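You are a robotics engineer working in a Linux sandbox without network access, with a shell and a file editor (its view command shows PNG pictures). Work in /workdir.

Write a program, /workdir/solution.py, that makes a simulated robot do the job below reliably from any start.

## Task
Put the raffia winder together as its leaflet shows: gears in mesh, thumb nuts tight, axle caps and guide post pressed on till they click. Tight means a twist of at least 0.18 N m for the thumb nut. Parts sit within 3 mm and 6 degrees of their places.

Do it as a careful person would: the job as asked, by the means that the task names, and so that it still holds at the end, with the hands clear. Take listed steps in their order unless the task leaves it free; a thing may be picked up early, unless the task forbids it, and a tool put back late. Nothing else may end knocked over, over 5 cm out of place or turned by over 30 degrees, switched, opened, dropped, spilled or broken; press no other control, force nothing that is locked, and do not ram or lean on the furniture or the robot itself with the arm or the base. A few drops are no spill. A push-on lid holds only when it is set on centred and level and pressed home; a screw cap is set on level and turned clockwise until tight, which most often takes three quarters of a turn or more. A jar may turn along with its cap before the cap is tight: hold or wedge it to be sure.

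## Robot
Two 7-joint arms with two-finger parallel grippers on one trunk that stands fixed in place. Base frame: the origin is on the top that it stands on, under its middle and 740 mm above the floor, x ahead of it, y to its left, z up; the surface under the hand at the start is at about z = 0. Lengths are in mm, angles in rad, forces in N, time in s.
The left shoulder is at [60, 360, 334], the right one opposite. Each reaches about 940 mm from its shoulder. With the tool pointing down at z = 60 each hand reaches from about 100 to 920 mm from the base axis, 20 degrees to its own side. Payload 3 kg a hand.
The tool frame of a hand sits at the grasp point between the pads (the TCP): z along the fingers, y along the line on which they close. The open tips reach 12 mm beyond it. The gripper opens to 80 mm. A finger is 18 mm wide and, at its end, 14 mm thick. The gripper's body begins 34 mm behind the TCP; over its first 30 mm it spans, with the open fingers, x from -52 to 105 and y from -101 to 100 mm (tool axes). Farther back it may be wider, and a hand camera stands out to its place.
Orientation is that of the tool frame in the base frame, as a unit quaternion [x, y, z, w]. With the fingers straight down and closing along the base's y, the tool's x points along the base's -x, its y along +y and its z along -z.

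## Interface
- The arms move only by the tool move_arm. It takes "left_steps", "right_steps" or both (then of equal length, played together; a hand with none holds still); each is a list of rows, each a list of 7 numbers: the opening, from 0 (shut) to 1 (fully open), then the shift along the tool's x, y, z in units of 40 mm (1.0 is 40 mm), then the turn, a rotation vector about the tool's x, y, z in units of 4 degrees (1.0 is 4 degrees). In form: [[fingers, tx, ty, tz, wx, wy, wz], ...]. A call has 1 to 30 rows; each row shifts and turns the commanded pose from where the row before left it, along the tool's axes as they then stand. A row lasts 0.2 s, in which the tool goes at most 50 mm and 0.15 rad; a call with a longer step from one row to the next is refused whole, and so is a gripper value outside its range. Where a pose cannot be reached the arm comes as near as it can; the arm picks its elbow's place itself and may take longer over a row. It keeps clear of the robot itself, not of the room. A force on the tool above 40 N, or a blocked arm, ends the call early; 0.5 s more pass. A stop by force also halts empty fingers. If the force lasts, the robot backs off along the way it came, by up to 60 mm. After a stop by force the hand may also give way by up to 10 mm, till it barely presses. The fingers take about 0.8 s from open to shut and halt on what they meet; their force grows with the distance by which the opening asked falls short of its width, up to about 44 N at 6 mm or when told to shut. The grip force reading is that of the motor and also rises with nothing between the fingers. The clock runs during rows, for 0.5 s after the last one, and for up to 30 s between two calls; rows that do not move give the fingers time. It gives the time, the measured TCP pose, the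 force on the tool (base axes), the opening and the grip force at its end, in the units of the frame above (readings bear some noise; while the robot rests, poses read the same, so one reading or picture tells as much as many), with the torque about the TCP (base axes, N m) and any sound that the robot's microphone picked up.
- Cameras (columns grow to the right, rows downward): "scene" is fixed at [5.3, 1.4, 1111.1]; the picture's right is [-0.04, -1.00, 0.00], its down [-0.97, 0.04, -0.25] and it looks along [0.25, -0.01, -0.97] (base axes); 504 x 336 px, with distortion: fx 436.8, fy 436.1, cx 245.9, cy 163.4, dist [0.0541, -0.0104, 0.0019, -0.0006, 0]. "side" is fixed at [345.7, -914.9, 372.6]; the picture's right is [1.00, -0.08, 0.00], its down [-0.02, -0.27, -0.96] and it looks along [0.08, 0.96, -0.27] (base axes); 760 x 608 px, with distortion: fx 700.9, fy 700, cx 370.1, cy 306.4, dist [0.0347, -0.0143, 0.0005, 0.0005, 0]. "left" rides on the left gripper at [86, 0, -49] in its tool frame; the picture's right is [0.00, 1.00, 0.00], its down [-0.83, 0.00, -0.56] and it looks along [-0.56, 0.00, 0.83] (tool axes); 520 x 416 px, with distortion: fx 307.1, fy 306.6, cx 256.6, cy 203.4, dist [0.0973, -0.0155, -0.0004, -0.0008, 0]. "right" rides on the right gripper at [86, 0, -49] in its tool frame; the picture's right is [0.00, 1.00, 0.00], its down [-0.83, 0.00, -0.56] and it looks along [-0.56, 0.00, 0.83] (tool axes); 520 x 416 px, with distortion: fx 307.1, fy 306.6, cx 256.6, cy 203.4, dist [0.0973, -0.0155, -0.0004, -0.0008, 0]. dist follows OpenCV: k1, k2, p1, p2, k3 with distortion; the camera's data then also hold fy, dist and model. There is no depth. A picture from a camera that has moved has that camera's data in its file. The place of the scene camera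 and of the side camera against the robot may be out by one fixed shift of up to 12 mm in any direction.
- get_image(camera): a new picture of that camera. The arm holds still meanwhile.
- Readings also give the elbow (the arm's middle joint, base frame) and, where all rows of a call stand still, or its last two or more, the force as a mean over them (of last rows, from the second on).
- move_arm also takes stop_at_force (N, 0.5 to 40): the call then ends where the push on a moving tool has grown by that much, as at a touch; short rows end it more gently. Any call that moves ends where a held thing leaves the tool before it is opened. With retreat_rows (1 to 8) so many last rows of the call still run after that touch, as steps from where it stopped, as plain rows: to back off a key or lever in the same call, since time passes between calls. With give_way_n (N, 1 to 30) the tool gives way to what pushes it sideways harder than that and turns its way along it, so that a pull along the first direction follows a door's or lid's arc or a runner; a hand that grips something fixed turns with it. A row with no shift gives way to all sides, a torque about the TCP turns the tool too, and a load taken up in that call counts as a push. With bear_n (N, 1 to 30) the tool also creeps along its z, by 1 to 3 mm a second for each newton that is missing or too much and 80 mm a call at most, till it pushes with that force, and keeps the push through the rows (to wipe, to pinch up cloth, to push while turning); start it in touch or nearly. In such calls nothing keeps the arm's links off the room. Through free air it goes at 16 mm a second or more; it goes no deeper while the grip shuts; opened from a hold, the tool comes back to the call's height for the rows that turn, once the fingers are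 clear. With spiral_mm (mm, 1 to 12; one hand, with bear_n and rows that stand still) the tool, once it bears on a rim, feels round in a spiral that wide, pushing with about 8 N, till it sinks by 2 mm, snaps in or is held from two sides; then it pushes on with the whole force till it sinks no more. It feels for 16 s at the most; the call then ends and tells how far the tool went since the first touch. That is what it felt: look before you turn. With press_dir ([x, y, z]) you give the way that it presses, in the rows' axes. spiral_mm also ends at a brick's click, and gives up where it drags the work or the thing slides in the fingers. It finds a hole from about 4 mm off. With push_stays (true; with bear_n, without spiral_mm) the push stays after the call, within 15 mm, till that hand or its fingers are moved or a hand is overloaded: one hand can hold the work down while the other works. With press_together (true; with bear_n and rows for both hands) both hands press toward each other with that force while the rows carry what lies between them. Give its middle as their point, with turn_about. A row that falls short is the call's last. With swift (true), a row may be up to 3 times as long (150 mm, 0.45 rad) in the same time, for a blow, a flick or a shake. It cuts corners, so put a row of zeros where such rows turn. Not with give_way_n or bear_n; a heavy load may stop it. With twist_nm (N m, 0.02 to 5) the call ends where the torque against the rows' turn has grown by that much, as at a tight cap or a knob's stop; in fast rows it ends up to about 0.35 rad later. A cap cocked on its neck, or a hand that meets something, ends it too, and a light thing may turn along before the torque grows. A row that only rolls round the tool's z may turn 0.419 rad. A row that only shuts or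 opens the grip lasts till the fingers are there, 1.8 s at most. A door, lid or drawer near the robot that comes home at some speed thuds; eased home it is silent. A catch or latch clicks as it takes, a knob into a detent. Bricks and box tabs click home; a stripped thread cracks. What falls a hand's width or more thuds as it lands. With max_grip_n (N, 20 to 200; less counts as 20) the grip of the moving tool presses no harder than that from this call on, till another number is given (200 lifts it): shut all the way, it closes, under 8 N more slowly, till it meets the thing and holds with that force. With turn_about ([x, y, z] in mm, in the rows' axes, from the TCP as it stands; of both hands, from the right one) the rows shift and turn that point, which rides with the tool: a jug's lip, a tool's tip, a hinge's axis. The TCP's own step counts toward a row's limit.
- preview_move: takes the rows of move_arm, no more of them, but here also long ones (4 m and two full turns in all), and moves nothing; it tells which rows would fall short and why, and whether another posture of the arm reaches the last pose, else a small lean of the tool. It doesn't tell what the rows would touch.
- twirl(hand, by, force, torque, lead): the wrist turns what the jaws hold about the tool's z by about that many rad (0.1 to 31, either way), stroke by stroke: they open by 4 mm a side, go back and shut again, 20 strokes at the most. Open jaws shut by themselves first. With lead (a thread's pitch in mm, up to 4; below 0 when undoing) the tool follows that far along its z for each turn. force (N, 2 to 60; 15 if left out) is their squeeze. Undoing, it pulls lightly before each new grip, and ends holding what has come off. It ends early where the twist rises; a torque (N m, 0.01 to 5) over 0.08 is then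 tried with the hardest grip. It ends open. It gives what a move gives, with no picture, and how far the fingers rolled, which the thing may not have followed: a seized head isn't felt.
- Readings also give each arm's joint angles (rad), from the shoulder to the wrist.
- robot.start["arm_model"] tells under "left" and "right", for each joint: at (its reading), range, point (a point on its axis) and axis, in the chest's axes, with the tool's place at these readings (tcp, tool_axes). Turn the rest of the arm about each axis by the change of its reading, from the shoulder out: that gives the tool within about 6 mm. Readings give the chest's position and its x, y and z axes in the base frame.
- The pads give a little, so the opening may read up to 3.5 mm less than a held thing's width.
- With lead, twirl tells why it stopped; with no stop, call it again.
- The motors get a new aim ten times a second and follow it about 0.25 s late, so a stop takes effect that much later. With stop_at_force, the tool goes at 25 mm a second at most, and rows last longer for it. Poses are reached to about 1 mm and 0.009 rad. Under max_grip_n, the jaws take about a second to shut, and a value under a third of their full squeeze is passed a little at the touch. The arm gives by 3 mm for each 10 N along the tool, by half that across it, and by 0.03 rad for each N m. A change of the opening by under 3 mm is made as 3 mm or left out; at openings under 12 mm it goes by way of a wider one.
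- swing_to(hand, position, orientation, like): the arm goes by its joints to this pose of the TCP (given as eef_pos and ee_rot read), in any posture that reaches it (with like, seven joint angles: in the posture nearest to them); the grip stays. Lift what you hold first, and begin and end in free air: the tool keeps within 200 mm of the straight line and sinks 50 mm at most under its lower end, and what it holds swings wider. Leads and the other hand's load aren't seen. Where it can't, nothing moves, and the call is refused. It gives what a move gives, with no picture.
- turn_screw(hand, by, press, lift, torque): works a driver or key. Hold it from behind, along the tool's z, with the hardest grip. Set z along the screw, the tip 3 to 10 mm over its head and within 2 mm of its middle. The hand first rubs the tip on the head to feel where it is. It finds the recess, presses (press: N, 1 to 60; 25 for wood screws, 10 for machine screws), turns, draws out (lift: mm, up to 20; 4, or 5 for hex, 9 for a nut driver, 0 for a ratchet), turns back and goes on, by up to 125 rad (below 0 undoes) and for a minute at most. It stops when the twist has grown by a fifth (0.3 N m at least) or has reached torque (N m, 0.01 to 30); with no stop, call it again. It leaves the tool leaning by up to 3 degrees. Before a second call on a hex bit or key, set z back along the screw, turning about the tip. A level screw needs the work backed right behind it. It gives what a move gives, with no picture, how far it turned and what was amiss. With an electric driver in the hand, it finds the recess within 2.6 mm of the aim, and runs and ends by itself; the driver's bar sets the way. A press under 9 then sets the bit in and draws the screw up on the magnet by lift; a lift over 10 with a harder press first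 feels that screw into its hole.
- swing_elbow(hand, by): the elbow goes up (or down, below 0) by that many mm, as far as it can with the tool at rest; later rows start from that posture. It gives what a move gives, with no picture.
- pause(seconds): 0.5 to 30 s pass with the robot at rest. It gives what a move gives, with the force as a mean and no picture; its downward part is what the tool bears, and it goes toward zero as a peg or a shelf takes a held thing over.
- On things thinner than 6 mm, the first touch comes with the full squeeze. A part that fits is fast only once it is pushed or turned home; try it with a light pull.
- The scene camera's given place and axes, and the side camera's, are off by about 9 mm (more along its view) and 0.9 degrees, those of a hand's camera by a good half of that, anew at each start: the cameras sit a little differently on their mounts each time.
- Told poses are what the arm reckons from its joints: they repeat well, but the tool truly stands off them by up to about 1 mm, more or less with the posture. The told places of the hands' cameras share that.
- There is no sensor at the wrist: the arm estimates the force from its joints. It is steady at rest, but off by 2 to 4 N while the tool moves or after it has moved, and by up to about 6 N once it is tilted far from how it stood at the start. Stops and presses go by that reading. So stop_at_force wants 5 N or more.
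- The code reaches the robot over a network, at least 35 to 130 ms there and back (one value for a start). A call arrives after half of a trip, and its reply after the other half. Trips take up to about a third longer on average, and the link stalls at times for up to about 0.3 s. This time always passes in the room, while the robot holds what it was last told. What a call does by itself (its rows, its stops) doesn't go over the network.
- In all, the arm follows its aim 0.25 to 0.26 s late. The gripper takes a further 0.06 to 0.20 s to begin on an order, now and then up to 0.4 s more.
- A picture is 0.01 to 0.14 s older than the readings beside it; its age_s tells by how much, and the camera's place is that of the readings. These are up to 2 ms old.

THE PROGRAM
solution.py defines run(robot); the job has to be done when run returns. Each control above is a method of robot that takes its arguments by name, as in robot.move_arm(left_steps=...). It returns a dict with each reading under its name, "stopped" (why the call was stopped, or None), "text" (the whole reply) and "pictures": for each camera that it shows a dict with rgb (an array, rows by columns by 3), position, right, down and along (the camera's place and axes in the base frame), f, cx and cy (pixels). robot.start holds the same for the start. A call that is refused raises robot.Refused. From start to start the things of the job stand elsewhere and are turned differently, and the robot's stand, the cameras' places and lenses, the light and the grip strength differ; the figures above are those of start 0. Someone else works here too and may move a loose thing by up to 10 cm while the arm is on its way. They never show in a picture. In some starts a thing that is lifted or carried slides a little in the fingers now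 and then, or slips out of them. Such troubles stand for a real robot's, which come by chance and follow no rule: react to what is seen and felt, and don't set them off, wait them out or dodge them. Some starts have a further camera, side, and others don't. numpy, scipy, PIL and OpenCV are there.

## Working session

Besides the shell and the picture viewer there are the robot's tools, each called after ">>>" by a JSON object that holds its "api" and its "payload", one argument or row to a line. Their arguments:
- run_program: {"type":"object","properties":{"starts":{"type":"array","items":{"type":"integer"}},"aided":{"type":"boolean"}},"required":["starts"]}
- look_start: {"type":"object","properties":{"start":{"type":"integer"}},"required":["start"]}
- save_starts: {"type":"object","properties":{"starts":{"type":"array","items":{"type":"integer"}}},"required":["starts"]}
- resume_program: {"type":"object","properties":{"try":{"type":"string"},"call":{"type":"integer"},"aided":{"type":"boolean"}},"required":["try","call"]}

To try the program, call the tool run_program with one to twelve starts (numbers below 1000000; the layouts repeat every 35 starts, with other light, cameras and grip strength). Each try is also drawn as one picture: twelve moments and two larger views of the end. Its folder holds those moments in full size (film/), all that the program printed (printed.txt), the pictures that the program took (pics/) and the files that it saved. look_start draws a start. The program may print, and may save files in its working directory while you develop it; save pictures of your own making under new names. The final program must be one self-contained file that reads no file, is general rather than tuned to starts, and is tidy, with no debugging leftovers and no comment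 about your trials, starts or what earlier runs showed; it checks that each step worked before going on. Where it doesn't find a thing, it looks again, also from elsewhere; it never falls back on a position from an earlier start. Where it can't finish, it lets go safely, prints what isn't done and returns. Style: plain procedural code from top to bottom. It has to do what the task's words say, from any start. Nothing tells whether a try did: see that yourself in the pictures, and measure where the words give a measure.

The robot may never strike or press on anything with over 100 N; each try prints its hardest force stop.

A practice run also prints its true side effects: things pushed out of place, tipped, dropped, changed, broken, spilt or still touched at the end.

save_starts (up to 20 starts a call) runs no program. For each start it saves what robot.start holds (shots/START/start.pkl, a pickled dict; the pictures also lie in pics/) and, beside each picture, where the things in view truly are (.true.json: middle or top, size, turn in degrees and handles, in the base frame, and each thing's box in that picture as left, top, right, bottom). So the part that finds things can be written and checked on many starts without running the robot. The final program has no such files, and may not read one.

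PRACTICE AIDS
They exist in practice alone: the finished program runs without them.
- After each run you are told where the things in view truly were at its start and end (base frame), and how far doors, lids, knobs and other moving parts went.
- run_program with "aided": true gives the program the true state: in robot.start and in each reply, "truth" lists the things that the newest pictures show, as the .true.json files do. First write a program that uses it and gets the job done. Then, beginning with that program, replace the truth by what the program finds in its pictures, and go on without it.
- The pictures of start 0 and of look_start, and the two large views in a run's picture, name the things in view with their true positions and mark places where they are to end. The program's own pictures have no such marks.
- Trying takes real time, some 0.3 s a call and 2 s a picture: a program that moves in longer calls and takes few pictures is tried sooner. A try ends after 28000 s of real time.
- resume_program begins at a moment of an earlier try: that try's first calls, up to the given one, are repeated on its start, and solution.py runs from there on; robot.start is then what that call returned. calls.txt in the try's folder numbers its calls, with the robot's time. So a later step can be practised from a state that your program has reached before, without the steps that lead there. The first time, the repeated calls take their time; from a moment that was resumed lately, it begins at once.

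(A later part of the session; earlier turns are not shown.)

```bash
cd /workdir; cat src/a_head.py src/b_vision.py
```

```text
"""Puts the raffia winder together in the order of its leaflet.

The base is found in the scene picture, and each hand camera is calibrated on it. The hand cameras
then find the loose parts by their outlines and colours. Every part is looked at again before it is
gripped, in the fingers before it is fitted, and in its place afterwards.

Lengths are in mm and angles in degrees. A pose is a pair of a position and a rotation matrix. The
kit's frame lies on the table under the middle of the base, x toward the leaflet, y along the base.
"""
import functools
import itertools

import cv2
import numpy as np
from scipy.spatial.distance import cdist
from scipy.spatial.transform import Rotation

# ---------------------------------------------------------------------------------------- the kit

WOODEN_PIN, POST_HOLE, NEAR_STUD, TALL_AXLE, SHORT_AXLE, MEDIUM_AXLE, FAR_STUD = 148, 98, 52, -2, -41, -95, -158
PINS = {WOODEN_PIN: (5.4, 78), NEAR_STUD: (2.9, 63), TALL_AXLE: (4, 138), SHORT_AXLE: (4, 45),
        MEDIUM_AXLE: (4, 83), FAR_STUD: (2.9, 63)}  # place along the base: radius, top
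GUARD_REST, POST_STAND, WALL = (115, 0, 12), (100, 190, 0), (390, 0, 0)
HOMES = {'guard': GUARD_REST, 'post': POST_STAND}

# rounds: (x, y, bottom, top, radius); blocks: (bottom, top, half length, half width);
# rings: (x, y, z, radius), edges that hide nothing; sideways: rings that show only when the part lies;
# socket: (z, half side) of a square hole;
# teeth: their number; period: the smallest turn after which the thing looks the same;
# hold: (width, height of the fingertips) for the grip; lies: the tilts at which it may rest after a fall.
SHAPES = {
    'base': dict(blocks=[(0, 18, 42, 185)], rounds=[(0, y, 18, top - 3, r) for y, (r, top) in PINS.items()],
                 rings=[(0, POST_HOLE, 18, 5)] + [(x, y, 18.3, 3.5) for x in (-32, 32) for y in (-176, 176)]),
    'wall': dict(blocks=[(0, 700, 1, 1000)]),
    'stand': dict(blocks=[(0, 16, 20, 20)]),
    'rest': dict(blocks=[(0, 12, 26, 5)]),
    'tie': dict(blocks=[(0, 4, 5, 75)]),
    'mast': dict(rounds=[(0, 0, 0, 85, 50)] + [(-0.2 * z, 0, 104 + z, 144 + z, 20) for z in range(0, 480, 40)],
                 blocks=[(84, 104, 76, 28)]),
    'pedestal': dict(rounds=[(0, 0, 0, 140, 72), (0, 0, 140, 640, 62), (-50, 0, 0, 90, 90)]),
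    'guard': dict(blocks=[(0, 5, 22, 120)], period=360, hold=(44, 1),
                  rings=[(0, 105, 5, 3.2), (0, 51, 5, 11.5), (0, -42, 5, 11.5), (0, -105, 5, 3.2)]),
    'post': dict(rounds=[(0, 0, 18, 72, 7.9), (0, 0, 73, 76.3, 10.7), (0, 0, 90.5, 93.5, 11), (0, 0, 3, 18, 4.3)],
                 hold=(22, 76)),
    'large gear': dict(teeth=20, rounds=[(0, 0, 9.4, 24.4, 10.3)], blocks=[(24.4, 37.8, 7.05, 7.05)],
                       rings=[(0, 0, 39.7, 4.1), (0, 0, 0, 4.2)], period=90, hold=(20.6, 14), lies=(131, 180)),
    'middle gear': dict(teeth=16, rounds=[(0, 0, 9.4, 16.8, 10.4)], rings=[(0, 0, 16.8, 4.2), (0, 0, 0, 4.2)],
                        period=22.5, hold=(20.6, 10.9), lies=(180,)),
    'small gear': dict(teeth=10, rounds=[(0, 0, 9.4, 24.4, 10.3)], blocks=[(24.4, 37.8, 7.05, 7.05)],
                       rings=[(0, 0, 39.7, 4.1), (0, 0, 0, 4.2)], period=180, hold=(20.6, 14), lies=(109,)),
    'wheel': dict(rounds=[(0, 0, 0, 9.8, 35.9), (27.1, 0, 9.8, 38, 6.7)], socket=(9.8, 7.23),
                  period=360, hold=(72, 2), lies=(-153,)),
    'flange': dict(rounds=[(0, 0, 0, 4, 27.9), (0, 0, 4, 15.9, 10.8)], rings=[(0, 0, z, 4.35) for z in (0, 15.9)],
                   hold=(21.6, 6), lies=(180,)),
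    'spool': dict(rounds=[(0, 0, 5, 45, 25.2)], rings=[(0, 0, 49, 22.4), (0, 0, 49.8, 7.2), (0, 0, 0, 7.2)],
                  hold=(51, 30), lies=(90,)),
    'reel': dict(rounds=[(0, 0, 0, 4.6, 28), (0, 0, 4.6, 50.2, 14)], rings=[(0, 0, 52.5, 12.2), (0, 0, 52.5, 4.3)],
                 hold=(28, 44), lies=(107, 180)),
    'core': dict(rounds=[(0, 0, 0, 47.5, 17.75)], rings=[(0, 0, z, 14.4) for z in (0, 47.5)], hold=(36, 38),
                 lies=(90,)),
    'pillar': dict(rounds=[(0, 0, 0, 27.9, 8.9)], rings=[(0, 0, z, 3.35) for z in (0, 27.9)], hold=(18, 12),
                   lies=(90,)),
    'cap': dict(rounds=[(0, 0, 0, 15.7, 9.1)], rings=[(0, 0, 0, 4)], sideways=[(0, 0, 12, 9.1), (0, 0, 19, 4.5)],
                hold=(18.2, 2.5), lies=(90, 150, 180)),
    'bush': dict(rounds=[(0, 0, 0, 9.3, 9.3)], rings=[(0, 0, z, 4.25) for z in (0, 9.3)], hold=(18.6, 1.7),
                 lies=(90,)),
    'nut': dict(rounds=[(0, 0, 4, 13.6, 12.6), (0, 0, 0, 4, 6.8)], rings=[(0, 0, z, 3.1) for z in (0, 13.6)],
                hold=(25.5, 2), lies=(90, 180)),
}
LOOSE = {'large gear': 1, 'middle gear': 1, 'small gear': 1, 'wheel': 1, 'flange': 1, 'spool': 1, 'reel': 1,
         'core': 1, 'pillar': 2, 'cap': 2, 'bush': 3, 'nut': 2}
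# Hue and least saturation against the table's colour; the grey parts have limits of lightness instead.
HUES = {'large gear': (-2, 0.3), 'cap': (-2, 0.3), 'flange': (-45, 0.3), 'post': (-50, 0.3), 'core': (-63, 0.08),
        'bush': (-78, 0.3), 'middle gear': (-85, 0.3), 'spool': (-119, 0.3), 'wheel': (-145, 0.3),
        'small gear': (122, 0.3)}
GREYS = {'pillar': (-3, -0.2), 'nut': (-0.7, 3), 'reel': (-0.6, 3)}
SOFT, PRESSED, EITHER_WAY_UP = ('core', 'spool'), ('cap', 'post'), ('bush', 'pillar', 'core', 'spool')
FLAT_TOPS = {'base': 18, 'guard': 5, 'large gear': 9.4, 'wheel': 9.8}
POST_HEAD = 83
POST_HOLDS = (POST_HEAD, 11), (57, 7.9), (29, 7.9)  # where the fallen post can be held, and its radius there
# Points (along, aside) on and round the post's shaft, and on and round its head, with their colour and sign.
POST_MARKS = [(0, 1, [(5, 2), (13, 2), *itertools.product((22, 34, 46, 58, 68), (2, 6))]),
              (0, -1, [(5, 7), (13, 7), *itertools.product((22, 34, 46, 58, 68), [10])]),
              (1, 1, [(75, 2), (75, 8), (83, 3), (88, 3), (91, 2), (91, 8)]),
              (1, -1, [(69, 5), (75, 14), (83, 11), (91, 14), (99, 3), (99, 8)])]
TIGHT = 0.3  # N m, the twist that a thumb nut is given
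DOUBTFUL, SURE = 0.4, 0.5  # scores of a sighting
CELL = 1.25  # of a map of the table
LEAFLET_SLOPE = np.array([0.48, 0, 0.877])

# -------------------------------------------------------------------------------------- the robot

HANDS = ('left', 'right')
SIDE = {'left': 1, 'right': -1}
SHOULDER = {hand: np.array([60, 360.0 * SIDE[hand], 334]) for hand in HANDS}
CAMERA_PLACE, CAMERA_LOOK = np.array([86, 0, -49.0]), np.array([-0.56, 0, 0.83])
SPANS = 215, 705  # least and greatest distance of the wrist from the shoulder
WRIST_MIDDLE, WRIST_RANGE = -45, 150  # the left tool's yaw from its bearing; the right one is mirrored
UP = np.array([0, 0, 1.0])
TIPS = 12.3
PALM_ROOM = 28  # how far a pin may stand up between the fingers, from the TCP
ALL_TILTS = (-28, -15, 0, 12, 25, 35, 45, 53)
END_TILTS = (-28, -20, 0, 25, 45, 55, 62, 70)  # for leaving a fallen part
ONLY_SLID = 12  # a part that lies farther off the fingers' middle is not lifted
GOOD_PLAN = 6

# Boxes in the tool frame, (x from, x to, y from, y to, front end in z); all reach back to the wrist.
# The fingers' y counts from the pad's face.
FINGER_BOXES = np.array([[-9, 9, 0, 15, TIPS], [-10, 10, 8, 17, -3], [-10, 10, 8, 20, -6], [-11, 11, 8, 25, -11],
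                         [-11, 11, 8, 30, -18]])
# The ends of the edges that a finger shows to the hand's camera.
FINGER_EDGES = [((8.3, 1.5, 10), (8.5, 13.3, 10.1)), ((8.8, 9.3, 9), (8.9, 9.3, -4.5)),
                ((8.8, 14.3, 7.5), (8.8, 14.3, -4.5)), ((7.5, 7.9, -5.9), (-7.5, 7.9, -5.9)),
                ((-8.7, 1, -5.4), (-8.7, 7.5, -5.5)), ((-8.7, 0, 0.5), (-8.7, 0, -4.5))]
BODY_BOXES = np.array([[-21, 21, -94, 94, -34], [-21, 21, -102, 102, -44], [-53, -21, -17, 17, -45],
                       [21, 40, -6, 6, -83], [40, 56, -6, 6, -77], [56, 72, -6, 6, -70], [72, 108, -15, 15, -44],
                       [-26, 26, -102, 102, -90], [-45, 45, -45, 45, -100], [-70, 70, -70, 70, -125]], float)

state = {}


class Trouble(Exception):
    """A step cannot be finished."""


class Slip(Trouble):
    """A part has left the fingers."""


# --------------------------------------------------------------------------------------- geometry

def unit(v):
    return v / np.maximum(np.linalg.norm(v, axis=-1, keepdims=True), 1e-9)


def wrap(angle, period=360):
    return (angle + period / 2) % period - period / 2


def turn(x=0, y=0, z=0):
    """The rotation matrix of a rotation vector."""
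    return cv2.Rodrigues(np.radians([x, y, z]).astype(float))[0]


def turn_vector(rotation):
    return np.degrees(Rotation.from_matrix(rotation).as_rotvec())


def yaw_of(rotation):
    return np.degrees(np.arctan2(rotation[1, 0] - rotation[0, 1], rotation[0, 0] + rotation[1, 1]))


def placed(pose, points):
    return np.asarray(points, float) @ pose[1].T + pose[0]


def local(pose, points):
    return (np.asarray(points, float) - pose[0]) @ pose[1]


def compose(outer, inner):
    return placed(outer, inner[0]), outer[1] @ inner[1]


def inverse(pose):
    return -pose[0] @ pose[1], pose[1].T


def upright(position, yaw=0):
    return np.array(position, float), turn(z=yaw)


def shifted(pose, shift):
    return pose[0] + shift, pose[1]


def mesh(*axes):
    """All combinations of the values along the axes, one to a row."""
    return np.stack(np.meshgrid(*axes, indexing='ij'), -1).reshape(-1, len(axes)).astype(float)


def ring(x, y, z, radius, count=28):
    """Points on a level circle, and the directions of the circle there."""
    angles = (np.arange(count) + 0.5) * 2 * np.pi / count
    out = np.stack([np.cos(angles), np.sin(angles), 0 * angles], 1)
    return [x, y, z] + radius * out, np.cross(UP, out)


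def line(start, end, count):
    start, end = np.array(start, float), np.array(end, float)
    share = (np.arange(count)[:, None] + 0.5) / count
    return start + share * (end - start), np.tile(unit(end - start), (count, 1))


def rectangle(z, half_x, half_y):
    corners = [(half_x, half_y, z), (-half_x, half_y, z), (-half_x, -half_y, z), (half_x, -half_y, z)]
    counts = [int(4 + half / 5) for half in (half_x, half_y, half_x, half_y)]
    return [line(corners[i], corners[(i + 1) % 4], counts[i]) for i in range(4)]


def join(pieces):
    return np.vstack([piece[0] for piece in pieces]), np.vstack([piece[1] for piece in pieces])


def tooth_outline(teeth, z):
    pitch = 1.5 * teeth
    flank = [(pitch - 3.6, 2.3), (pitch, 2.2), (pitch + 2.7, 0.96)]
    tooth = [(r, -half / r) for r, half in flank] + [(r, half / r) for r, half in flank[::-1]]
    corners = np.array([[r * np.cos(a + k * 2 * np.pi / teeth), r * np.sin(a + k * 2 * np.pi / teeth), z]
                        for k in range(teeth) for r, a in tooth])
    following = np.roll(corners, -1, 0)
    return (corners + following) / 2, unit(following - corners)


def solids(kind, teeth_by=2.7):
    """The cylinders of a thing; a gear's disc reaches that far beyond its pitch circle."""
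    shape = SHAPES[kind]
    disc = [(0, 0, 0, 9.4, 1.5 * shape['teeth'] + teeth_by)] if 'teeth' in shape else []
    return disc + shape.get('rounds', [])


@functools.cache
def radius_of(kind):
    return max([np.hypot(x, y) + r for x, y, _, _, r in solids(kind)]
               + [np.hypot(*block[2:]) for block in SHAPES[kind].get('blocks', [])])


@functools.cache
def height_of(kind):
    shape = SHAPES[kind]
    return max([solid[3] for solid in solids(kind)] + [mark[2] for mark in shape.get('rings', []) + shape.get('sideways', [])]
               + [block[1] for block in shape.get('blocks', [])])


def middle_of(kind, pose):
    return placed(pose, [0, 0, height_of(kind) / 2])


def half_length(kind, pose):
    """The way from a part's middle to its end."""
    return pose[1][:, 1] * SHAPES[kind]['blocks'][0][3] if kind == 'guard' else pose[1][:, 2] * height_of(kind) / 2


def bottom_of(kind, pose):
    """The height of a part's lowest point."""
    up = pose[1][2]
    ends = [up @ [x, y, z] - r * np.hypot(*up[:2]) for x, y, *span, r in solids(kind) for z in span]
    ends += [up[2] * z - np.abs(up[:2]) @ block[2:] for block in SHAPES[kind].get('blocks', []) for z in block[:2]]
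    return pose[0][2] + min(0, up[2] * height_of(kind), *ends)


def lean_of(kind, pose):
    """By how much a part would have to be turned to stand the right way up."""
    rise = abs(pose[1][2, 2]) if kind in EITHER_WAY_UP else pose[1][2, 2]
    return np.degrees(np.arccos(np.clip(rise, -1, 1)))


def resting(kind, place, axes):
    """The pose of a part that is turned so and lies on a level surface, its middle over the place."""
    pose = place - axes[:, 2] * height_of(kind) / 2, axes
    return shifted(pose, UP * (place[2] - bottom_of(kind, pose)))


def beside(kind, pose, points):
    """How far the points lie beside a thing, seen from above."""
    if kind in ('base', 'guard'):
        beyond = np.abs(local(pose, points)[..., :2]) - SHAPES[kind]['blocks'][0][2:]
        return np.linalg.norm(np.maximum(beyond, 0), axis=-1)
    reach = np.hypot(radius_of(kind), np.hypot(*pose[1][2, :2]) * height_of(kind) / 2)
    return np.maximum(np.linalg.norm((points - middle_of(kind, pose))[..., :2], axis=-1) - reach, 0)


def behind_box(points, eye, low, high):
    """Which points a box hides from the eye."""
    ray = eye - points
    ray[np.abs(ray) < 1e-9] = 1e-9
    a, b = (low - points) / ray, (high - points) / ray
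    return np.maximum(np.minimum(a, b).max(1), 0) < np.minimum(np.maximum(a, b).min(1), 1)


def behind_shape(kind, points, eye, grow=-0.3):
    """Which points a thing hides from the eye, all in the thing's own frame."""
    hidden = np.zeros(len(points), bool)
    ray = eye - points
    rise = np.where(np.abs(ray[:, 2]) < 1e-9, 1e-9, ray[:, 2])
    for x, y, bottom, top, radius in solids(kind, 2.7 if grow > 0 else -3.6):
        a, b = (bottom - grow - points[:, 2]) / rise, (top - 0.3 - points[:, 2]) / rise
        enter, leave = np.maximum(np.minimum(a, b), 0), np.minimum(np.maximum(a, b), 1)
        out = points[:, :2] - [x, y]
        nearest = np.clip(-(out * ray[:, :2]).sum(1) / ((ray[:, :2] ** 2).sum(1) + 1e-9), enter, leave)
        hidden |= (enter < leave) & (np.hypot(*(out + nearest[:, None] * ray[:, :2]).T) < radius + grow)
    for bottom, top, half_x, half_y in SHAPES[kind].get('blocks', []):
        hidden |= behind_box(points, eye, np.array([-half_x, -half_y, bottom]) - grow,
                             np.array([half_x + grow, half_y + grow, top - 0.3]))
    return hidden


def stripes(kind, eye):
    """Points on the round sides that face the eye. The shading there runs along the axis."""
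    _, _, bottom, top, radius = solids(kind)[0]
    angles = np.arctan2(eye[1], eye[0]) + np.linspace(-0.9, 0.9, 9)
    feet = radius * np.stack([np.cos(angles), np.sin(angles), 0 * angles], 1)
    return join([line(foot + (bottom + 1.5) * UP, foot + (top - 1.5) * UP, 3) for foot in feet])


def outline(kind, eye, lying=False):
    """Points and directions of the edges that a thing shows to the eye, in its own frame."""
< truncated lines 308-317 >
...      toward = eye[:2] - [x, y]
        spread = np.arccos(min(radius / max(np.linalg.norm(toward), 1e-9), 1))
        for angle in np.arctan2(toward[1], toward[0]) + np.array([-spread, spread]):
            foot = [x + radius * np.cos(angle), y + radius * np.sin(angle)]
            pieces.append(line([*foot, bottom], [*foot, top], int(min(1 + (top - bottom) / 3, 10))))
    for bottom, top, half_x, half_y in shape.get('blocks', []):
        pieces += rectangle(top, half_x, half_y)
    if 'socket' in shape:
        pieces += rectangle(*shape['socket'], shape['socket'][1])
    if 'teeth' in shape:
        for z, facing in ((9.4, eye[2] > 9.4), (0, eye[2] < 0)):
            points, directions = tooth_outline(shape['teeth'], z)
            shown = facing | ((np.cross(directions, UP) * unit((eye - points) * [1, 1, 0])).sum(1) > 0.6)
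            pieces.append((points[shown], directions[shown]))
    points, directions = join(pieces)
    end_on = np.abs((directions * unit(eye - points))[:, :2].sum(1)) > 0.85
    shown = ~behind_shape(kind, points, eye) & ~end_on
    return points[shown], directions[shown]


# --------------------------------------------------------------------------------------- pictures

def make_view(picture, tool=None, opening=80):
    """A picture with its camera's data, its edges, and the hand that took it."""
    rgb = picture['rgb'].astype(np.float32)
    tones = cv2.GaussianBlur(16 * np.sqrt(rgb + 8), (0, 0), 0.7)
    logs = np.log(cv2.GaussianBlur(rgb, (0, 0), 1.0) + 6)
    tints = np.dstack([logs[..., 0] - logs[..., 1], logs[..., 2] - logs[..., 1], logs.mean(2)])
    tints -= np.median(tints[(np.hypot(tints[..., 0], tints[..., 1]) < 0.35) & (tints[..., 2] > 4)], 0)
    axes = Rotation.from_matrix(np.array([picture['right'], picture['down'], picture['along']]).T).as_matrix()
    told = np.array(picture['position'], float), axes
    lens = picture['f'], picture.get('fy', picture['f']), picture['cx'], picture['cy'], *picture['dist']
    return dict(tones=tones, grain=cv2.GaussianBlur(grain(tones), (0, 0), 1.0), tints=tints, told=told, camera=told,
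                lens=lens, tool=tool, opening=opening)


def grain(tones):
    """The direction of the edges at each pixel, as a doubled angle whose length tells how distinct it is."""
    across, down = (cv2.Sobel(tones, cv2.CV_32F, *order, scale=1 / 8) for order in ((1, 0), (0, 1)))
    a, b, c = (across * across).mean(2), (down * down).mean(2), (across * down).mean(2)
    return np.dstack([a - b, 2 * c]) / (a + b + 4)[..., None]


def corrected(view, fix):
    """The view with its camera shifted and turned on its mount."""
    return dict(view, camera=compose(view['told'], (fix[:3], turn(*fix[3:6]))))


def project(view, points):
    seen = local(view['camera'], points)
    f, fy, cx, cy, k1, k2, p1, p2, k3 = view['lens']
    depth = np.maximum(seen[..., 2], 1e-3)
    x, y = np.clip(seen[..., 0] / depth, -1.3, 1.3), np.clip(seen[..., 1] / depth, -1.3, 1.3)
    r2 = x * x + y * y
    bulge = 1 + r2 * (k1 + r2 * (k2 + r2 * k3))
    return np.stack([f * (x * bulge + 2 * p1 * x * y + p2 * (r2 + 2 * x * x)) + cx,
                     fy * (y * bulge + p1 * (r2 + 2 * y * y) + 2 * p2 * x * y) + cy], -1)


def sample(image, pixels, mode=cv2.INTER_LINEAR):
    """The image's values at a table of pixels."""
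    values = cv2.remap(image, pixels.astype(np.float32), None, mode, borderMode=cv2.BORDER_REPLICATE)
    return values.reshape(*pixels.shape[:2], -1)


def in_frame(view, pixels, margin=3):
    size = np.array(view['tones'].shape[1::-1])
    return ((pixels > margin) & (pixels < size - 1 - margin)).all(-1)


def in_sight(view, points, others=(), margin=1):
    """Which points lie in the picture, hidden neither by the fingers nor by the other things."""
    eye = view['camera'][0]
    shown = in_frame(view, project(view, points))
    if view['tool']:
        for mirror in ([1, 1, 1], [1, -1, 1]):
            pad = [0, view['opening'] / 2, 0]
            seen, origin = (local(view['tool'], p) * mirror - pad for p in (points, eye))
            for x0, x1, y0, y1, front in FINGER_BOXES:
                shown &= ~behind_box(seen, origin, np.array([x0, y0, -40]) - margin, np.array([x1, y1, front]) + margin)
    for other in others:
        seen, origin = local(other['pose'], points), local(other['pose'], eye)
        if other['kind'] == 'leaflet':
            slab = upright([0, 0, 0])[0], turn(y=np.degrees(np.arcsin(LEAFLET_SLOPE[0])))
            shown &= ~behind_box(local(slab, seen), local(slab, origin), [-5, -215, 0], [30, 215, 310])
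        else:
            shown &= ~behind_shape(other['kind'], seen, origin, margin)
    return shown


def edges_in(view, kind, pose, others=(), shading=False):
    """The edges of a thing that the view should show, in its own frame, and their share of all its edges."""
    eye, lying = local(pose, view['camera'][0]), bool(kind in LOOSE and abs(pose[1][2, 2]) < 0.95)
    points, directions = outline(kind, eye, lying)
    if shading and lying and np.hypot(*eye[:2]) > 0.6 * abs(eye[2]):
        points, directions = join([(points, directions), stripes(kind, eye)])
    shown = in_sight(view, placed(pose, points), others)
    return points[shown], directions[shown], shown.mean()


def edge_match(view, points, directions):
    """For rows of points: how well the picture's edges run along the given directions, up to 1."""
    pixels = project(view, points)
    along = unit(project(view, points + 0.2 * directions) - pixels)
    found = sample(view['grain'], pixels)
    match = found[..., 0] * (along[..., 1] ** 2 - along[..., 0] ** 2) - 2 * found[..., 1] * along.prod(-1)
    return (match * in_frame(view, pixels)).mean(-1)


def edge_gaps(view, points, directions, reach):
    """For each point: its pixel, the normal there, how far along it the picture's edge lies, and a weight."""
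    pixels = project(view, points)
    along = unit(project(view, points + 0.2 * directions) - pixels)
    normals = along[:, ::-1] * [1, -1]
    steps = np.arange(-reach - 1, reach + 1.01, 0.5)
    cuts = pixels[:, None] + steps[:, None] * normals[:, None]
    profile = sum(sample(view['tones'], cuts + k * along[:, None], cv2.INTER_CUBIC) for k in (-1, 0, 1)) / 3
    slope = np.sqrt(((profile[:, 2:] - profile[:, :-2]) ** 2).mean(2))
    steps, before, middle, after = steps[2:-2], slope[:, :-2], slope[:, 1:-1], slope[:, 2:]
    peaks = (middle >= after) & (middle > before)
    best = np.argmax(peaks * np.sqrt(middle) * np.exp(-(steps / reach) ** 2), 1)
    a, b, c = (values[np.arange(len(points)), best] for values in (before, middle, after))
    gaps = steps[best] + 0.25 * np.clip((a - c) / np.minimum(a - 2 * b + c, -1e-6), -1, 1)
    return pixels, normals, gaps, 4 * peaks.any(1) * b * b / (b * b + 16) / (1 + (gaps / (0.35 * reach)) ** 2)


def nudged(pose, change, frame=np.eye(3)):
    """The pose shifted and turned in place, along and about the axes of the frame."""
    return pose[0] + frame @ change[:3], turn(*(frame @ change[3:])) @ pose[1]


def search_pose(views, kind, pose, shifts, yaws=(0,), others=()):
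    """The best of the shifted and turned poses, with its match."""
    best = pose, -1
    for yaw in yaws:
        trial = pose[0], pose[1] @ turn(z=yaw)
        total, weight = np.zeros(len(shifts)), 1e-9
        for view in views:
            points, directions, share = edges_in(view, kind, trial, others, shading=True)
            if len(points) >= 8:
                total += share * edge_match(view, placed(trial, points) + shifts[:, None], directions @ trial[1].T)
                weight += share
        if total.max() / weight > best[1]:
            best = shifted(trial, shifts[total.argmax()]), total.max() / weight
    return best


def fit_pose(views, kind, pose, freedom, others=(), frame=np.eye(3), reaches=(3, 2.5, 2, 2)):
    """Draws a thing's outline onto the edges in the views; freedom tells how far it may shift and turn."""
    change, stiffness = np.zeros(6), 1 / np.maximum(freedom, 1e-3) ** 2
    for reach in reaches:
        normal, pull = np.diag(stiffness), -stiffness * change
        trial = nudged(pose, change, frame)
        for view in views:
            points, directions, _ = edges_in(view, kind, trial, others)
            if len(points) < 8:
                continue
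            pixels, normals, gaps, weights = edge_gaps(view, placed(trial, points), directions @ trial[1].T, reach)
            slopes = np.stack([((project(view, placed(nudged(trial, step, frame), points)) - pixels) * normals).sum(1)
                               for step in 0.01 * np.eye(6)], 1) / 0.01
            normal += slopes.T @ (slopes * weights[:, None])
            pull += slopes.T @ (weights * gaps)
        change += np.linalg.solve(normal, pull)
    return search_pose(views, kind, nudged(pose, change, frame), np.zeros((1, 3)), others=others)


def flatten(view, image, xs, ys, z):
    """The image as it lies on a level plane, rows along x and columns along y, and where it is known."""
    pixels = project(view, mesh(xs, ys, [z]).reshape(len(xs), len(ys), 3))
    return sample(image, pixels), in_frame(view, pixels)


# ------------------------------------------------------------- the base, the cameras, the leaflet

def woodiness(view):
    warmth = view['tints'][..., 0] - view['tints'][..., 1]
    return np.clip((warmth - np.percentile(warmth, 25) - 0.3) / 0.3, 0, 1).astype(np.float32)


def find_base(views, middle, reach, yaws, cell=4):
    """The pose and match of the wooden bar of the base's size that stands out best."""
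    steps = np.arange(-reach - 220, reach + 221, cell)
    xs, ys = middle[0] + steps, middle[1] + steps
    flats = [flatten(view, woodiness(view), xs, ys, 12) for view in views]
    wood = sum(flat[..., 0] * known for flat, known in flats) / np.maximum(sum(known for _, known in flats), 1)
    offsets = mesh(*[np.arange(-220, 221, cell)] * 2, [0])
    best = None, -1
    for yaw in yaws:
        beyond = (np.abs(offsets @ turn(z=yaw))[:, :2] - [43, 186]).max(1)
        bar, border = np.clip(0.5 - beyond / cell, 0, 1), np.clip(0.5 - (np.abs(beyond - 12) - 12) / cell, 0, 1)
        pattern = (bar / bar.sum() - border / border.sum()).reshape(int(len(offsets) ** 0.5), -1)
        match = cv2.matchTemplate(wood.astype(np.float32), pattern.astype(np.float32), cv2.TM_CCORR)
        if match.max() > best[1]:
            row, column = np.unravel_index(match.argmax(), match.shape)
            best = upright([xs[row] + 220, ys[column] + 220, 0], yaw), match.max()
    return best


def softened(view, blur):
    return dict(view, grain=cv2.GaussianBlur(view['grain'], (0, 0), blur))


def on_fingers(view, lines):
    """Points and directions along the given lines of both fingers, in the base frame."""
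    points, directions = join([line(*ends, 8) for ends in lines])
    points = points + [0, view['opening'] / 2, 0]
    points, directions = join([(points, directions), (points * [1, -1, 1], directions * [1, -1, 1])])
    return placed(view['tool'], points), directions @ view['tool'][1].T


def camera_shift(views):
    """Roughly how far a hand's camera is shifted on its mount, by the edges, dark pads and light backs of the fingers."""
    view = softened(dict(views[0], grain=np.mean([view['grain'] for view in views], 0)), 1.5)
    light = np.mean([view['tints'][..., 2] for view in views], 0)
    points, directions = on_fingers(view, FINGER_EDGES)
    pad, back = (on_fingers(view, [((8.8, y, 8), (8.8, y, 0))])[0] for y in (7, 11.8))
    layers, matches = [mesh(range(-18, 19), range(-18, 19), [depth]) for depth in range(-24, 25)], []
    for shifts in layers:
        shifts = (shifts @ view['told'][1].T)[:, None]
        contrast = sample(light, project(view, back - shifts)) - sample(light, project(view, pad - shifts))
        matches.append(edge_match(view, points - shifts, directions) + np.clip(contrast, -0.5, 0.5).mean((1, 2)))
    return np.vstack(layers)[np.argmax(matches)]


def calibrate(views, kit):
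    """How a hand's camera sits on its mount and where that hand finds the kit, with the outline's match."""
    spread = np.array([6, 6, 9, 0.6, 0.6, 0.6, 8, 8, 2])
    values = np.append(camera_shift(views), np.zeros(6))
    kit, _ = search_pose([softened(corrected(view, values), 2) for view in views], 'base', kit,
                         mesh(range(-24, 25, 2), range(-24, 25, 2), [0]), np.arange(-4, 4.1, 0.5))

    def kit_at(guess):
        return nudged(kit, np.array([guess[6], guess[7], 0, 0, 0, guess[8]]))

    def equations(view, points_at, directions, reach, shown):
        pixels, normals, gaps, weights = edge_gaps(corrected(view, values), points_at(values), directions, reach)
        slopes = np.stack([((project(corrected(view, guess), points_at(guess)) - pixels) * normals).sum(1)
                           for guess in values + 0.01 * np.eye(9)], 1) / 0.01
        return slopes.T @ (slopes * (weights * shown)[:, None]), slopes.T @ (weights * shown * gaps)

    for reach in (6, 6, 5, 4, 3, 3, 2, 2):
        normal, pull, pose = np.diag(1 / spread ** 2), -values / spread ** 2, kit_at(values)
        for view in views:
            seen = corrected(view, values)
            eye = local(pose, seen['camera'][0])
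            guard = outline('guard', eye - GUARD_REST)
            points, directions = join([outline('base', eye), (guard[0] + GUARD_REST, guard[1])])
            own, own_pull = equations(view, lambda guess: placed(kit_at(guess), points), directions @ pose[1].T,
                                      reach, in_sight(seen, placed(pose, points), margin=3))
            points, directions = on_fingers(view, FINGER_EDGES)
            fingers, fingers_pull = equations(view, lambda guess: points, directions, reach,
                                              in_frame(view, project(seen, points)) / len(views))
            # Each view's told pose has a small error of its own, which is eliminated here.
            share = own[:, :6] @ np.linalg.inv(own[:6, :6] + np.diag(1 / np.repeat([0.5, 0.08], 3) ** 2))
            normal += own - share @ own[:6] + fingers
            pull += own_pull - share @ own_pull[:6] + fingers_pull
        values += np.linalg.solve(normal, pull)
    match = search_pose([corrected(view, values) for view in views], 'base', kit_at(values), np.zeros((1, 3)))[1]
    return values[:6], kit_at(values), match


def find_leaflet(views, kit):
    """The pose of the leaflet behind the base, by its edges and the lines between its pictures."""
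    pose = compose(kit, upright([170, 0, 0]))
    blurred = [softened(view, 1.5) for view in views]
    pose, _ = search_pose(blurred, 'leaflet', pose, mesh(range(-36, 40, 3), range(-75, 76, 3), [0]) @ kit[1].T,
                          np.arange(-6, 6.1, 1))
    pose, _ = search_pose(views, 'leaflet', pose, mesh(range(-3, 4), range(-3, 4), [0]), np.arange(-1, 1.1, 0.25))
    return shifted(pose, kit[1][:, 0] * max(0, GUARD_REST[0] + 43 - local(kit, pose[0])[0]))
```

```bash
cd /workdir; cat src/c_detect.py src/e_map.py
```

```text
# -------------------------------------------------------------------------------- the loose parts

def likeness(kind, tints):
    """How much each colour is that of the part, from 0 to 1."""
    saturation = np.hypot(tints[..., 0], tints[..., 1])
    if kind in GREYS:
        darkest, lightest = GREYS[kind]
        within = np.minimum(tints[..., 2] - darkest, lightest - tints[..., 2])
        return np.clip(3 - saturation / 0.12, 0, 1) * np.clip(0.5 + within / 0.2, 0, 1)
    hue, least = HUES[kind]
    off = np.abs(wrap(np.degrees(np.arctan2(tints[..., 1], tints[..., 0])) - hue))
    pale = np.clip(3.5 - saturation / 0.14, 0, 1) if kind == 'core' else 1
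    return np.clip(2 * saturation / least - 1, 0, 1) * np.clip(2 - off / (12 + 1.2 / least), 0, 1) * pale


def colour_match(view, kind, pose, others):
    _, _, bottom, top, radius = solids(kind, -3.6)[0]
    points = np.vstack([ring(0, 0, z, r)[0] for z, r in
                        ((top, radius - 1.8), ((bottom + top) / 2, radius), (bottom, radius - 1.8))])
    points = placed(pose, points[~behind_shape(kind, points, local(pose, view['camera'][0]))])
    points = points[in_sight(view, points, others)]
    return likeness(kind, sample(view['tints'], project(view, points)[None])).mean() if len(points) else 0


def table_map(view):
    """The view laid flat on the table: the places of its cells, their edges and colours, and which it shows."""
    eye, axes = view['camera']
    corners = mesh([-0.85, 0.85], [-0.68, 0.68], [1]) @ axes.T
    corners = eye + corners * eye[2] / np.maximum(-corners[:, 2:], 0.6)
    xs, ys = (np.arange(corners[:, i].min(), corners[:, i].max(), CELL) for i in (0, 1))
    tones, known = flatten(view, view['tones'], xs, ys, 0)
    return dict(places=mesh(xs, ys, [0]).reshape(len(xs), len(ys), 3), edges=grain(tones) * known[..., None],
                tints=flatten(view, view['tints'], xs, ys, 0)[0], known=known)


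def peaks_of(response, table, least):
    """The places of the table at which a response peaks, the strongest first."""
    peaks = (response == cv2.dilate(response, np.ones((11, 11)))) & (response > least)
    return table['places'][peaks][np.argsort(-response[peaks])]


def on_ray(eye, point, height):
    """The point at a height that the eye sees in the direction of the given one."""
    return eye + (point - eye) * (eye[2] - height) / (eye[2] - point[2])


def standing_hints(view, table, kind):
    """Poses at which the view shows a circle or a patch of colour that could be the top of a standing part."""
    eye, (_, _, _, top, radius) = view['camera'][0], solids(kind, -2)[0]
    scale = eye[2] / (eye[2] - top)
    if not 1 < scale < 2.5:
        return []
    size = int((radius + 8) * scale / CELL)
    dx, dy = np.mgrid[-size:size + 1, -size:size + 1] * CELL / scale
    out, angle = np.hypot(dx, dy), np.arctan2(dx, dy)
    face = ((out < radius) & (out > 0.8 * radius - 3)).astype(np.float32)
    colour = (likeness(kind, table['tints']) * table['known']).astype(np.float32)
    if 'teeth' in SHAPES[kind]:
        around = ((out > radius + 5) & (out < radius + 8)).astype(np.float32)
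        response = cv2.filter2D(colour, -1, face / face.sum() - around / around.sum())
    else:
        radii = [radius] + [mark[3] for mark in SHAPES[kind].get('rings', []) if mark[2] == top]
        rims = sum(np.exp(-((out - r) * scale / CELL) ** 2) for r in radii)
        response = sum(cv2.filter2D(table['edges'][..., i], -1, rims / rims.sum() * wave(2 * angle))
                       for i, wave in enumerate((np.cos, np.sin)))
        response = response * np.minimum(0.3 + cv2.filter2D(colour, -1, face / face.sum()), 1)
    return [upright(on_ray(eye, place, top) * [1, 1, 0]) for place in peaks_of(response, table, 0.25)[:LOOSE[kind] + 5]]


def level_at(place, things):
    """The height of the table at a place, or of the flat thing that covers it there."""
    return max([0] + [thing['pose'][0][2] + FLAT_TOPS[thing['kind']] for thing in things
                      if thing['kind'] in FLAT_TOPS and not beside(thing['kind'], thing['pose'], place)])


def fallen_hints(view, table, kind, others):
    """Poses, on the table or on a flat thing, at which the view shows a spot of a part's size and colour."""
    size = max(radius_of(kind), height_of(kind) / 2) / CELL
    colour = likeness(kind, table['tints']) * table['known']
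    spots = np.dstack([colour, np.linalg.norm(table['edges'], axis=2)]).astype(np.float32)
    inner, outer = (cv2.GaussianBlur(spots, (0, 0), size * spread) for spread in (0.7, 1.8))
    levels = {0} | {thing['pose'][0][2] + FLAT_TOPS[thing['kind']] for thing in others if thing['kind'] in FLAT_TOPS}
    for peak in peaks_of((inner - outer).sum(2) * inner.prod(2) ** 0.5, table, 0.02):
        for level in levels:
            place = on_ray(view['camera'][0], peak, level + height_of(kind) / 2)
            if level_at(place, others) == level:
                yield upright([*place[:2], level])


def yaw_trials(kind):
    if 'period' not in SHAPES[kind]:
        return [0]
    return np.arange(0, SHAPES[kind]['period'], 90 / SHAPES[kind].get('teeth', 12))


def score_of(view, kind, pose, others):
    """How sure a view makes a part's pose, from 0 to about 0.8.

    Where any attitude is possible, the edges have to be crisp as well, which those of shadows are not.
    """
    points, directions, share = edges_in(view, kind, pose, others)
    match = search_pose([view], kind, pose, np.zeros((1, 3)), others=others)[1]
    if kind in state['fallen'] and len(points):
        match = match / 2 + edge_gaps(view, placed(pose, points), directions @ pose[1].T, 2)[3].mean() / 8
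    colour = colour_match(view, kind, pose, others) if kind in LOOSE else 1
    bonus = 0.1 + 1.2 / SHAPES[kind]['teeth'] if 'teeth' in SHAPES[kind] else 0
    return (match + bonus) * min(1, 0.25 + 1.25 * colour) * min(1, share / 0.8)


def best_fit(view, kind, poses, others, reach):
    """A part's best pose near one of the given ones, and its score."""
    steps = np.linspace(-reach, reach, 7 if np.linalg.norm(view['camera'][0] - poses[0][0]) > 65 * reach else 13)
    pose, _ = max((search_pose([view], kind, pose, mesh(steps, steps, [0]), others=others) for pose in poses),
                  key=lambda found: found[1])
    pose, _ = fit_pose([view], kind, pose, np.array([3, 3, 0.2, 0, 0, 5 * (len(poses) > 1)]), others)
    return pose, score_of(view, kind, pose, others)


def examine(view, kind, pose, others):
    """A part's best pose near the given one, and its score.

    Once a part of its kind has fallen, all attitudes are tried; the one that accounts for most edges counts.
    """
    if kind not in state['fallen']:
        return best_fit(view, kind, [(pose[0], pose[1] @ turn(z=yaw)) for yaw in yaw_trials(kind)], others, 4)
    level, found = bottom_of(kind, pose), []
    for tilt in (0, *SHAPES[kind]['lies']):
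        height = middle_of(kind, resting(kind, level * UP, turn(y=tilt)))[2]
        place = np.append(on_ray(view['camera'][0], middle_of(kind, pose), height)[:2], level)
        for yaws in np.arange(0, 360, 10).reshape(4, -1) if tilt % 180 else [yaw_trials(kind)]:
            poses = [resting(kind, place, turn(z=yaw) @ turn(y=tilt)) for yaw in yaws]
            found.append(best_fit(view, kind, poses, others, 3 + radius_of(kind) / 3))
    return max(found, key=lambda fit: (fit[1] - 0.3) * len(edges_in(view, kind, fit[0], others, True)[0]) ** 0.65)


def explained(thing, other):
    """Whether the other thing takes up this thing's room, hid its middle when it was seen, or was taken for it."""
    kind, pose = thing['kind'], thing['pose']
    middle = placed(pose, [[0, 0, solids(kind)[0][3] - 1]]) if lean_of(kind, pose) < 10 else middle_of(kind, pose)[None]
    if other['kind'] in LOOSE and beside(other['kind'], other['pose'], middle)[0] < radius_of(kind) - 7 \
            and abs(bottom_of(other['kind'], other['pose']) - bottom_of(kind, pose)) < 8:
        return True
    if other['kind'] == kind:
        middle += 60 * unit(middle - thing['eye'])
    return other['kind'] != 'leaflet' and behind_shape(other['kind'], local(other['pose'], middle),
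                                                       local(other['pose'], thing['eye']), 2)[0]


def merit(thing):
    """Ranks rival sightings: clear, large and near ones come first."""
    return thing['score'] + radius_of(thing['kind']) / 60 - np.linalg.norm(thing['eye'] - thing['pose'][0]) / 1500


def without_rivals(things):
    kept = []
    for thing in sorted(things, key=merit, reverse=True):
        if not any(explained(thing, other) for other in kept):
            kept.append(thing)
    return kept


def sightings(view, kinds, others):
    """The parts of these kinds that a view may show, apart from the other things."""
    table, found = table_map(view), []
    for kind in kinds:
        poses = standing_hints(view, table, kind)
        if kind in state['fallen']:
            poses += fallen_hints(view, table, kind, others)
        things = (dict(kind=kind, pose=pose, eye=view['camera'][0]) for pose in poses)
        things = (thing for thing in things if colour_match(view, kind, thing['pose'], others) > 0.25
                  and not any(explained(thing, other) for other in others))
        for thing in itertools.islice(things, 24):
            thing['pose'], thing['score'] = examine(view, kind, thing['pose'], others)
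            found += [thing] * bool(thing['score'] > DOUBTFUL)
    return found


def find_guard(views, near, others):
    """The pose, level or not, and the score that several views give the fallen guard round a place."""
    freedom, reaches, found = np.array([9, 9, 25, 12, 12, 3]), (9, 9, 7, 7, 5, 5, 4, 3, 2, 2), []
    first, blurred = softened(views[0], 2), [softened(view, 1) for view in views]
    shifts = mesh(range(-140, 141, 4), range(-140, 141, 4), [0])
    for level, yaws in itertools.product((5, 45), np.arange(0, 360, 4).reshape(10, -1)):
        pose, _ = search_pose([first], 'guard', upright(near + level * UP), shifts, yaws)
        pose, _ = fit_pose(views[:1], 'guard', pose, freedom, reaches=reaches)
        ray = unit(pose[0] - first['camera'][0])
        pitches = np.outer(range(-15, 16, 5), unit(np.cross(ray, pose[1][:, 1])))
        pose, _ = max((search_pose(blurred, 'guard', (pose[0], turn(*pitch) @ pose[1]), np.outer(range(-30, 31), ray))
                       for pitch in pitches), key=lambda fit: fit[1])
        pose, _ = fit_pose(views, 'guard', pose, freedom, others, reaches=reaches[4:])
        found.append((pose, np.median([score_of(view, 'guard', pose, others) for view in views])))
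    return max(found, key=lambda fit: fit[1])


def post_colours(view):
    """The view with a picture of how much each pixel is like the post's wooden shaft and like its pale head."""
    tints = view['tints']
    light = tints[..., 2] - cv2.GaussianBlur(tints[..., 2], (0, 0), 15)
    pale = np.clip(2 - np.hypot(tints[..., 0], tints[..., 1]) / 0.1, 0, 1) * np.clip(0.5 + light / 0.5, 0, 1)
    return dict(view, colours=np.dstack([likeness('post', tints), pale]).astype(np.float32))


def post_match(views, heads, axes):
    """For rows of poses: how much the post's shaft and head stand out. One that lies on something gains a little."""
    contrast = np.zeros((len(heads), 2))
    for view, (channel, sign, marks) in itertools.product(views, POST_MARKS):
        along, aside = np.vstack([marks, np.multiply(marks, [1, -1])]).T[..., None]
        across = unit(np.cross(axes, heads - view['camera'][0]))
        pixels = project(view, heads[:, None] + (along - POST_HEAD) * axes[:, None] + aside * across[:, None])
        contrast[:, channel] += sign * (sample(view['colours'], pixels)[..., channel] * in_frame(view, pixels)).mean(1)
    ends = heads[:, 2:] + axes[:, 2:] * [8, -65] - [11, 7.9]
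    contact = np.exp(-((ends[..., None] - [0, FLAT_TOPS['base']]) / 2.5) ** 2).sum((1, 2))
    return np.maximum(contrast / len(views) + [0.6, 0], 0).prod(1) * (1 + 0.08 * contact) / 1.6


def find_post(views, near):
    """The pose and score of the fallen post round a place: from pale spots next to wood, by ever finer trials."""
    views, steps = [post_colours(view) for view in views], range(-160, 161, 4)
    places, likely = near + mesh(steps, steps, range(10, 91, 5)), 0
    for view in views:
        pixels = project(view, places).reshape(len(steps), -1, 2)
        fine, coarse = (sample(cv2.GaussianBlur(view['colours'], (0, 0), blur), pixels) for blur in (3, 11))
        likely += (np.minimum(coarse[..., 0], 0.1) * (fine - coarse)[..., 1] * in_frame(view, pixels)).ravel()
    ways = [UP] + [turn(z=yaw) @ turn(y=tilt) @ UP for yaw, tilt in mesh(range(0, 360, 8), (72, 87, 102))]
    heads, axes = places[np.argsort(-likely)[:600]].repeat(len(ways), 0), np.tile(ways, (600, 1))
    noise = np.random.default_rng(0).normal
    for spread in (3, 3, 2, 2, 1.2, 1.2, 0.7, 0.4, 0):
        scores = np.hstack([post_match(views, *rows) for rows in zip(np.split(heads, 8), np.split(axes, 8))])
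        kept = np.argsort(-scores)[:100].repeat(40)
        heads, axes = heads[kept] + noise(0, spread, (4000, 3)), unit(axes[kept] + noise(0, spread / 60, (4000, 3)))
    tilt, yaw = np.degrees([np.arccos(axes[0, 2]), np.arctan2(axes[0, 1], axes[0, 0])])
    return compose((heads[0], turn(z=yaw) @ turn(y=tilt * (tilt > 10))), upright(-POST_HEAD * UP)), scores.max()


def fixtures(kit, leaflet):
    """The things that stand still: the kit's base and holders, the leaflet, and the robot's feet."""
    things = [('base', kit), ('stand', compose(kit, upright(POST_STAND))), ('leaflet', leaflet),
              ('wall', compose(kit, upright(WALL))), ('mast', upright([0, 0, 0]))]
    things += [('rest' if y else 'tie', compose(kit, upright([GUARD_REST[0], y, 0]))) for y in (-80, 0, 80)]
    things += [('pedestal', upright([*SHOULDER[hand][:2], 0], 0)) for hand in HANDS]
    return [dict(kind=kind, pose=pose) for kind, pose in things]



# ------------------------------------------------------------------------ keeping track of things

def loose(kind):
    """The loose parts of a kind that are known, the surest first and no more than there can be."""
    fitted = sum(part['kind'] == kind for part in state['fitted'])
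    parts = sorted((part for part in state['loose'] if part['kind'] == kind), key=lambda part: -part['score'])
    return parts[:LOOSE.get(kind, 1) - fitted]


def missing(kind):
    held = [load for load in state['load'].values() if load]
    return LOOSE.get(kind, 1) - len(loose(kind)) - sum(part['kind'] == kind for part in state['fitted'] + held)


def forget(part):
    for name in ('loose', 'fitted'):
        state[name] = [other for other in state[name] if other is not part]
    state['last seen'][part['kind']] = part['pose'][0] * [1, 1, 0]


def on_free_table(place):
    """Whether a place lies in the kit's part of the table, and not under the base or the guard."""
    x, y, _ = local(state['kit']['right'], place)
    covers = [thing for thing in all_things() if thing['kind'] in ('base', 'guard')]
    return -400 < x < WALL[0] and abs(y) < 580 and not level_at(place, covers)


def take_in(view):
    """Brings the list of loose parts up to date with a view."""
    eye = view['camera'][0]
    for part in [part for part in state['loose'] if part['kind'] in LOOSE]:
        others = all_things(part)
        if edges_in(view, part['kind'], part['pose'], others)[2] > 0.8:
            pose, score = examine(view, part['kind'], part['pose'], others)
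            nearer = np.linalg.norm(eye - pose[0]) < max(230, np.linalg.norm(part['eye'] - pose[0]))
            still_there = part['score'] > SURE and np.linalg.norm(pose[0] - part['pose'][0]) < 2
            if nearer and score < DOUBTFUL - 0.15 * still_there:
                forget(part)
            elif nearer or score > part['score']:
                part.update(pose=pose, score=max(score, part['score'] * still_there), eye=eye)
    parts = [part for part in state['loose'] if part['kind'] in LOOSE]
    for thing in sightings(view, [kind for kind in LOOSE if loose(kind) or missing(kind)], all_things(*parts)):
        kind, pose = thing['kind'], thing['pose']
        if (bottom_of(kind, pose) > 3 or on_free_table(middle_of(kind, pose))) and not any(
                part['kind'] == kind and explained(thing, part) for part in parts):
            parts.append(thing)
    state['loose'] = [part for part in state['loose'] if part['kind'] not in LOOSE] + without_rivals(parts)
    state['loose'] = [part for part in state['loose']
                      if part['score'] > SURE + 0.1 or any(part is other for other in loose(part['kind']))]


def view_of(target, distance, side=0, tilts=(28, 42, 12, 55)):
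    """A view of a place on the table, by whichever hand gets there, if possible turned to a side by that angle."""
    for hand in sorted(HANDS, key=lambda hand: np.linalg.norm(target - SHOULDER[hand])):
        bearing = to_polar(hand, upright(target))[0]
        yaws = sorted((0, -40, 40, -80, 80), key=lambda yaw: abs(yaw - side))
        view = look_from(hand, [viewpoint(target, distance, bearing + yaw, tilt) for yaw in yaws for tilt in tilts])
        if view:
            return view
    return None


def search_long(kind):
    """Looks from three sides at once for the guard or the post, round where it was last seen."""
    for place in state['last seen'][kind] + mesh([0, -130], [0, -150, 150], [0]) @ state['kit']['right'][1].T:
        views = [view_of(place, 300)] + [view_of(place, 260, side, (0, 12, 28)) for side in (-80, 80)]
        views = [view for view in views if view]
        if len(views) > 1:
            pose, score = find_post(views, place) if kind == 'post' else find_guard(views, place, all_things())
            if score > DOUBTFUL:
                state['loose'].append(dict(kind=kind, pose=pose, score=1))
                return


def search_for(kinds):
    """Looks closely at doubtful parts, round where missing ones were last seen, and then all over the table."""
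    def doubtful():
        return [part for kind in kinds for part in loose(kind) if part['score'] < SURE]

    if kinds[0] in HOMES:
        search_long(kinds[0])
        return
    last = [state['last seen'][kind] for kind in kinds if kind in state['last seen']]
    grid = np.vstack([mesh([-260, -30], [-420, -210, 0, 210, 420], [0]), mesh([190], [-400, 400], [0])])
    grid = sorted(placed(state['kit']['right'], grid), key=lambda at: np.linalg.norm(at - last[0]) if last else at[1])
    looks = [(place, 240, side) for place in last for side in (0, -70, 70)]
    looks += [(place, distance, side) for distance, side in ((300, 0), (240, 70), (240, -70)) for place in grid]
    while True:
        part = next((part for part in doubtful() if part.get('looks', 0) < 2), None)
        if part:
            view = view_of(part['pose'][0], 190, 70 * part.get('looks', 0))
            part['looks'] = part.get('looks', 0) + 1
        elif looks and (doubtful() or any(missing(kind) for kind in kinds)):
            view = view_of(*looks.pop(0))
        else:
            return
        if view:
            take_in(view)


def set_kit(kit, leaflet):
    state['kit'] = dict.fromkeys(HANDS, kit)
    state['fixed'] = fixtures(kit, leaflet)
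    state['loose'] = [dict(kind=kind, pose=compose(kit, upright(place)), score=1) for kind, place in HOMES.items()]


def survey():
    """Finds the base and the leaflet, calibrates the hand cameras and lists the loose parts."""
    kit, _ = find_base([make_view(state['robot'].start['pictures']['scene'])], [380, 0], 400, range(-88, 90, 4))
    set_kit(kit, compose(kit, upright([150, 0, 0])))
    for hand in HANDS:
        if local(kit, tool_pose(hand)[0])[0] > WALL[0] - 110:
            move(hand, [shifted(tool_pose(hand), -80 * kit[1][:, 0])])
    places = placed(kit, [[170, 340, 0], [-150, 370, 0], [-130, 130, 0], [-130, -130, 0], [-150, -370, 0], [170, -340, 0]])
    views = [view for view in (view_of(place, 390) for place in places) if view]
    kit, match = find_base(views, kit[0], 60, yaw_of(kit[1]) + np.arange(-6, 7))
    if match < 0.4:
        raise Trouble('the base is not to be seen')
    set_kit(kit, find_leaflet(views, kit))
    kits = {}
    for hand in HANDS[::-1]:
        state['fix'][hand], kits[hand], close = calibrate_hand(hand, kit)
        views += close
    views = [corrected(view, state['fix'][view['hand']]) for view in views]
    set_kit(kits['right'], find_leaflet(views, kits['right']))
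    state['kit'] = kits
    for view in views:
        take_in(view)
    search_for(list(LOOSE))


def calibrate_hand(hand, kit):
    """Looks at the base from several sides; gives the camera's fix, the kit's pose and the views."""
    views = []
    for yaw, along in ((-90, 0), (-45, -40), (0, -110), (0, 110), (45, 40), (90, 0)):
        poses = [viewpoint(placed(kit, [0, y, 30]), distance, yaw_of(kit[1]) + yaw, tilt)
                 for y in (along, along + 70 * SIDE[hand], along - 70 * SIDE[hand])
                 for distance, tilt in ((235, 0), (260, 12))]
        views.append(look_from(hand, poses))
    views = [view for view in views if view]
    fix, kit, match = calibrate(views, kit) if len(views) >= 3 else (None, None, 0)
    if match < 0.4:
        raise Trouble(f'the {hand} camera does not make out the base')
    return fix, kit, views
```

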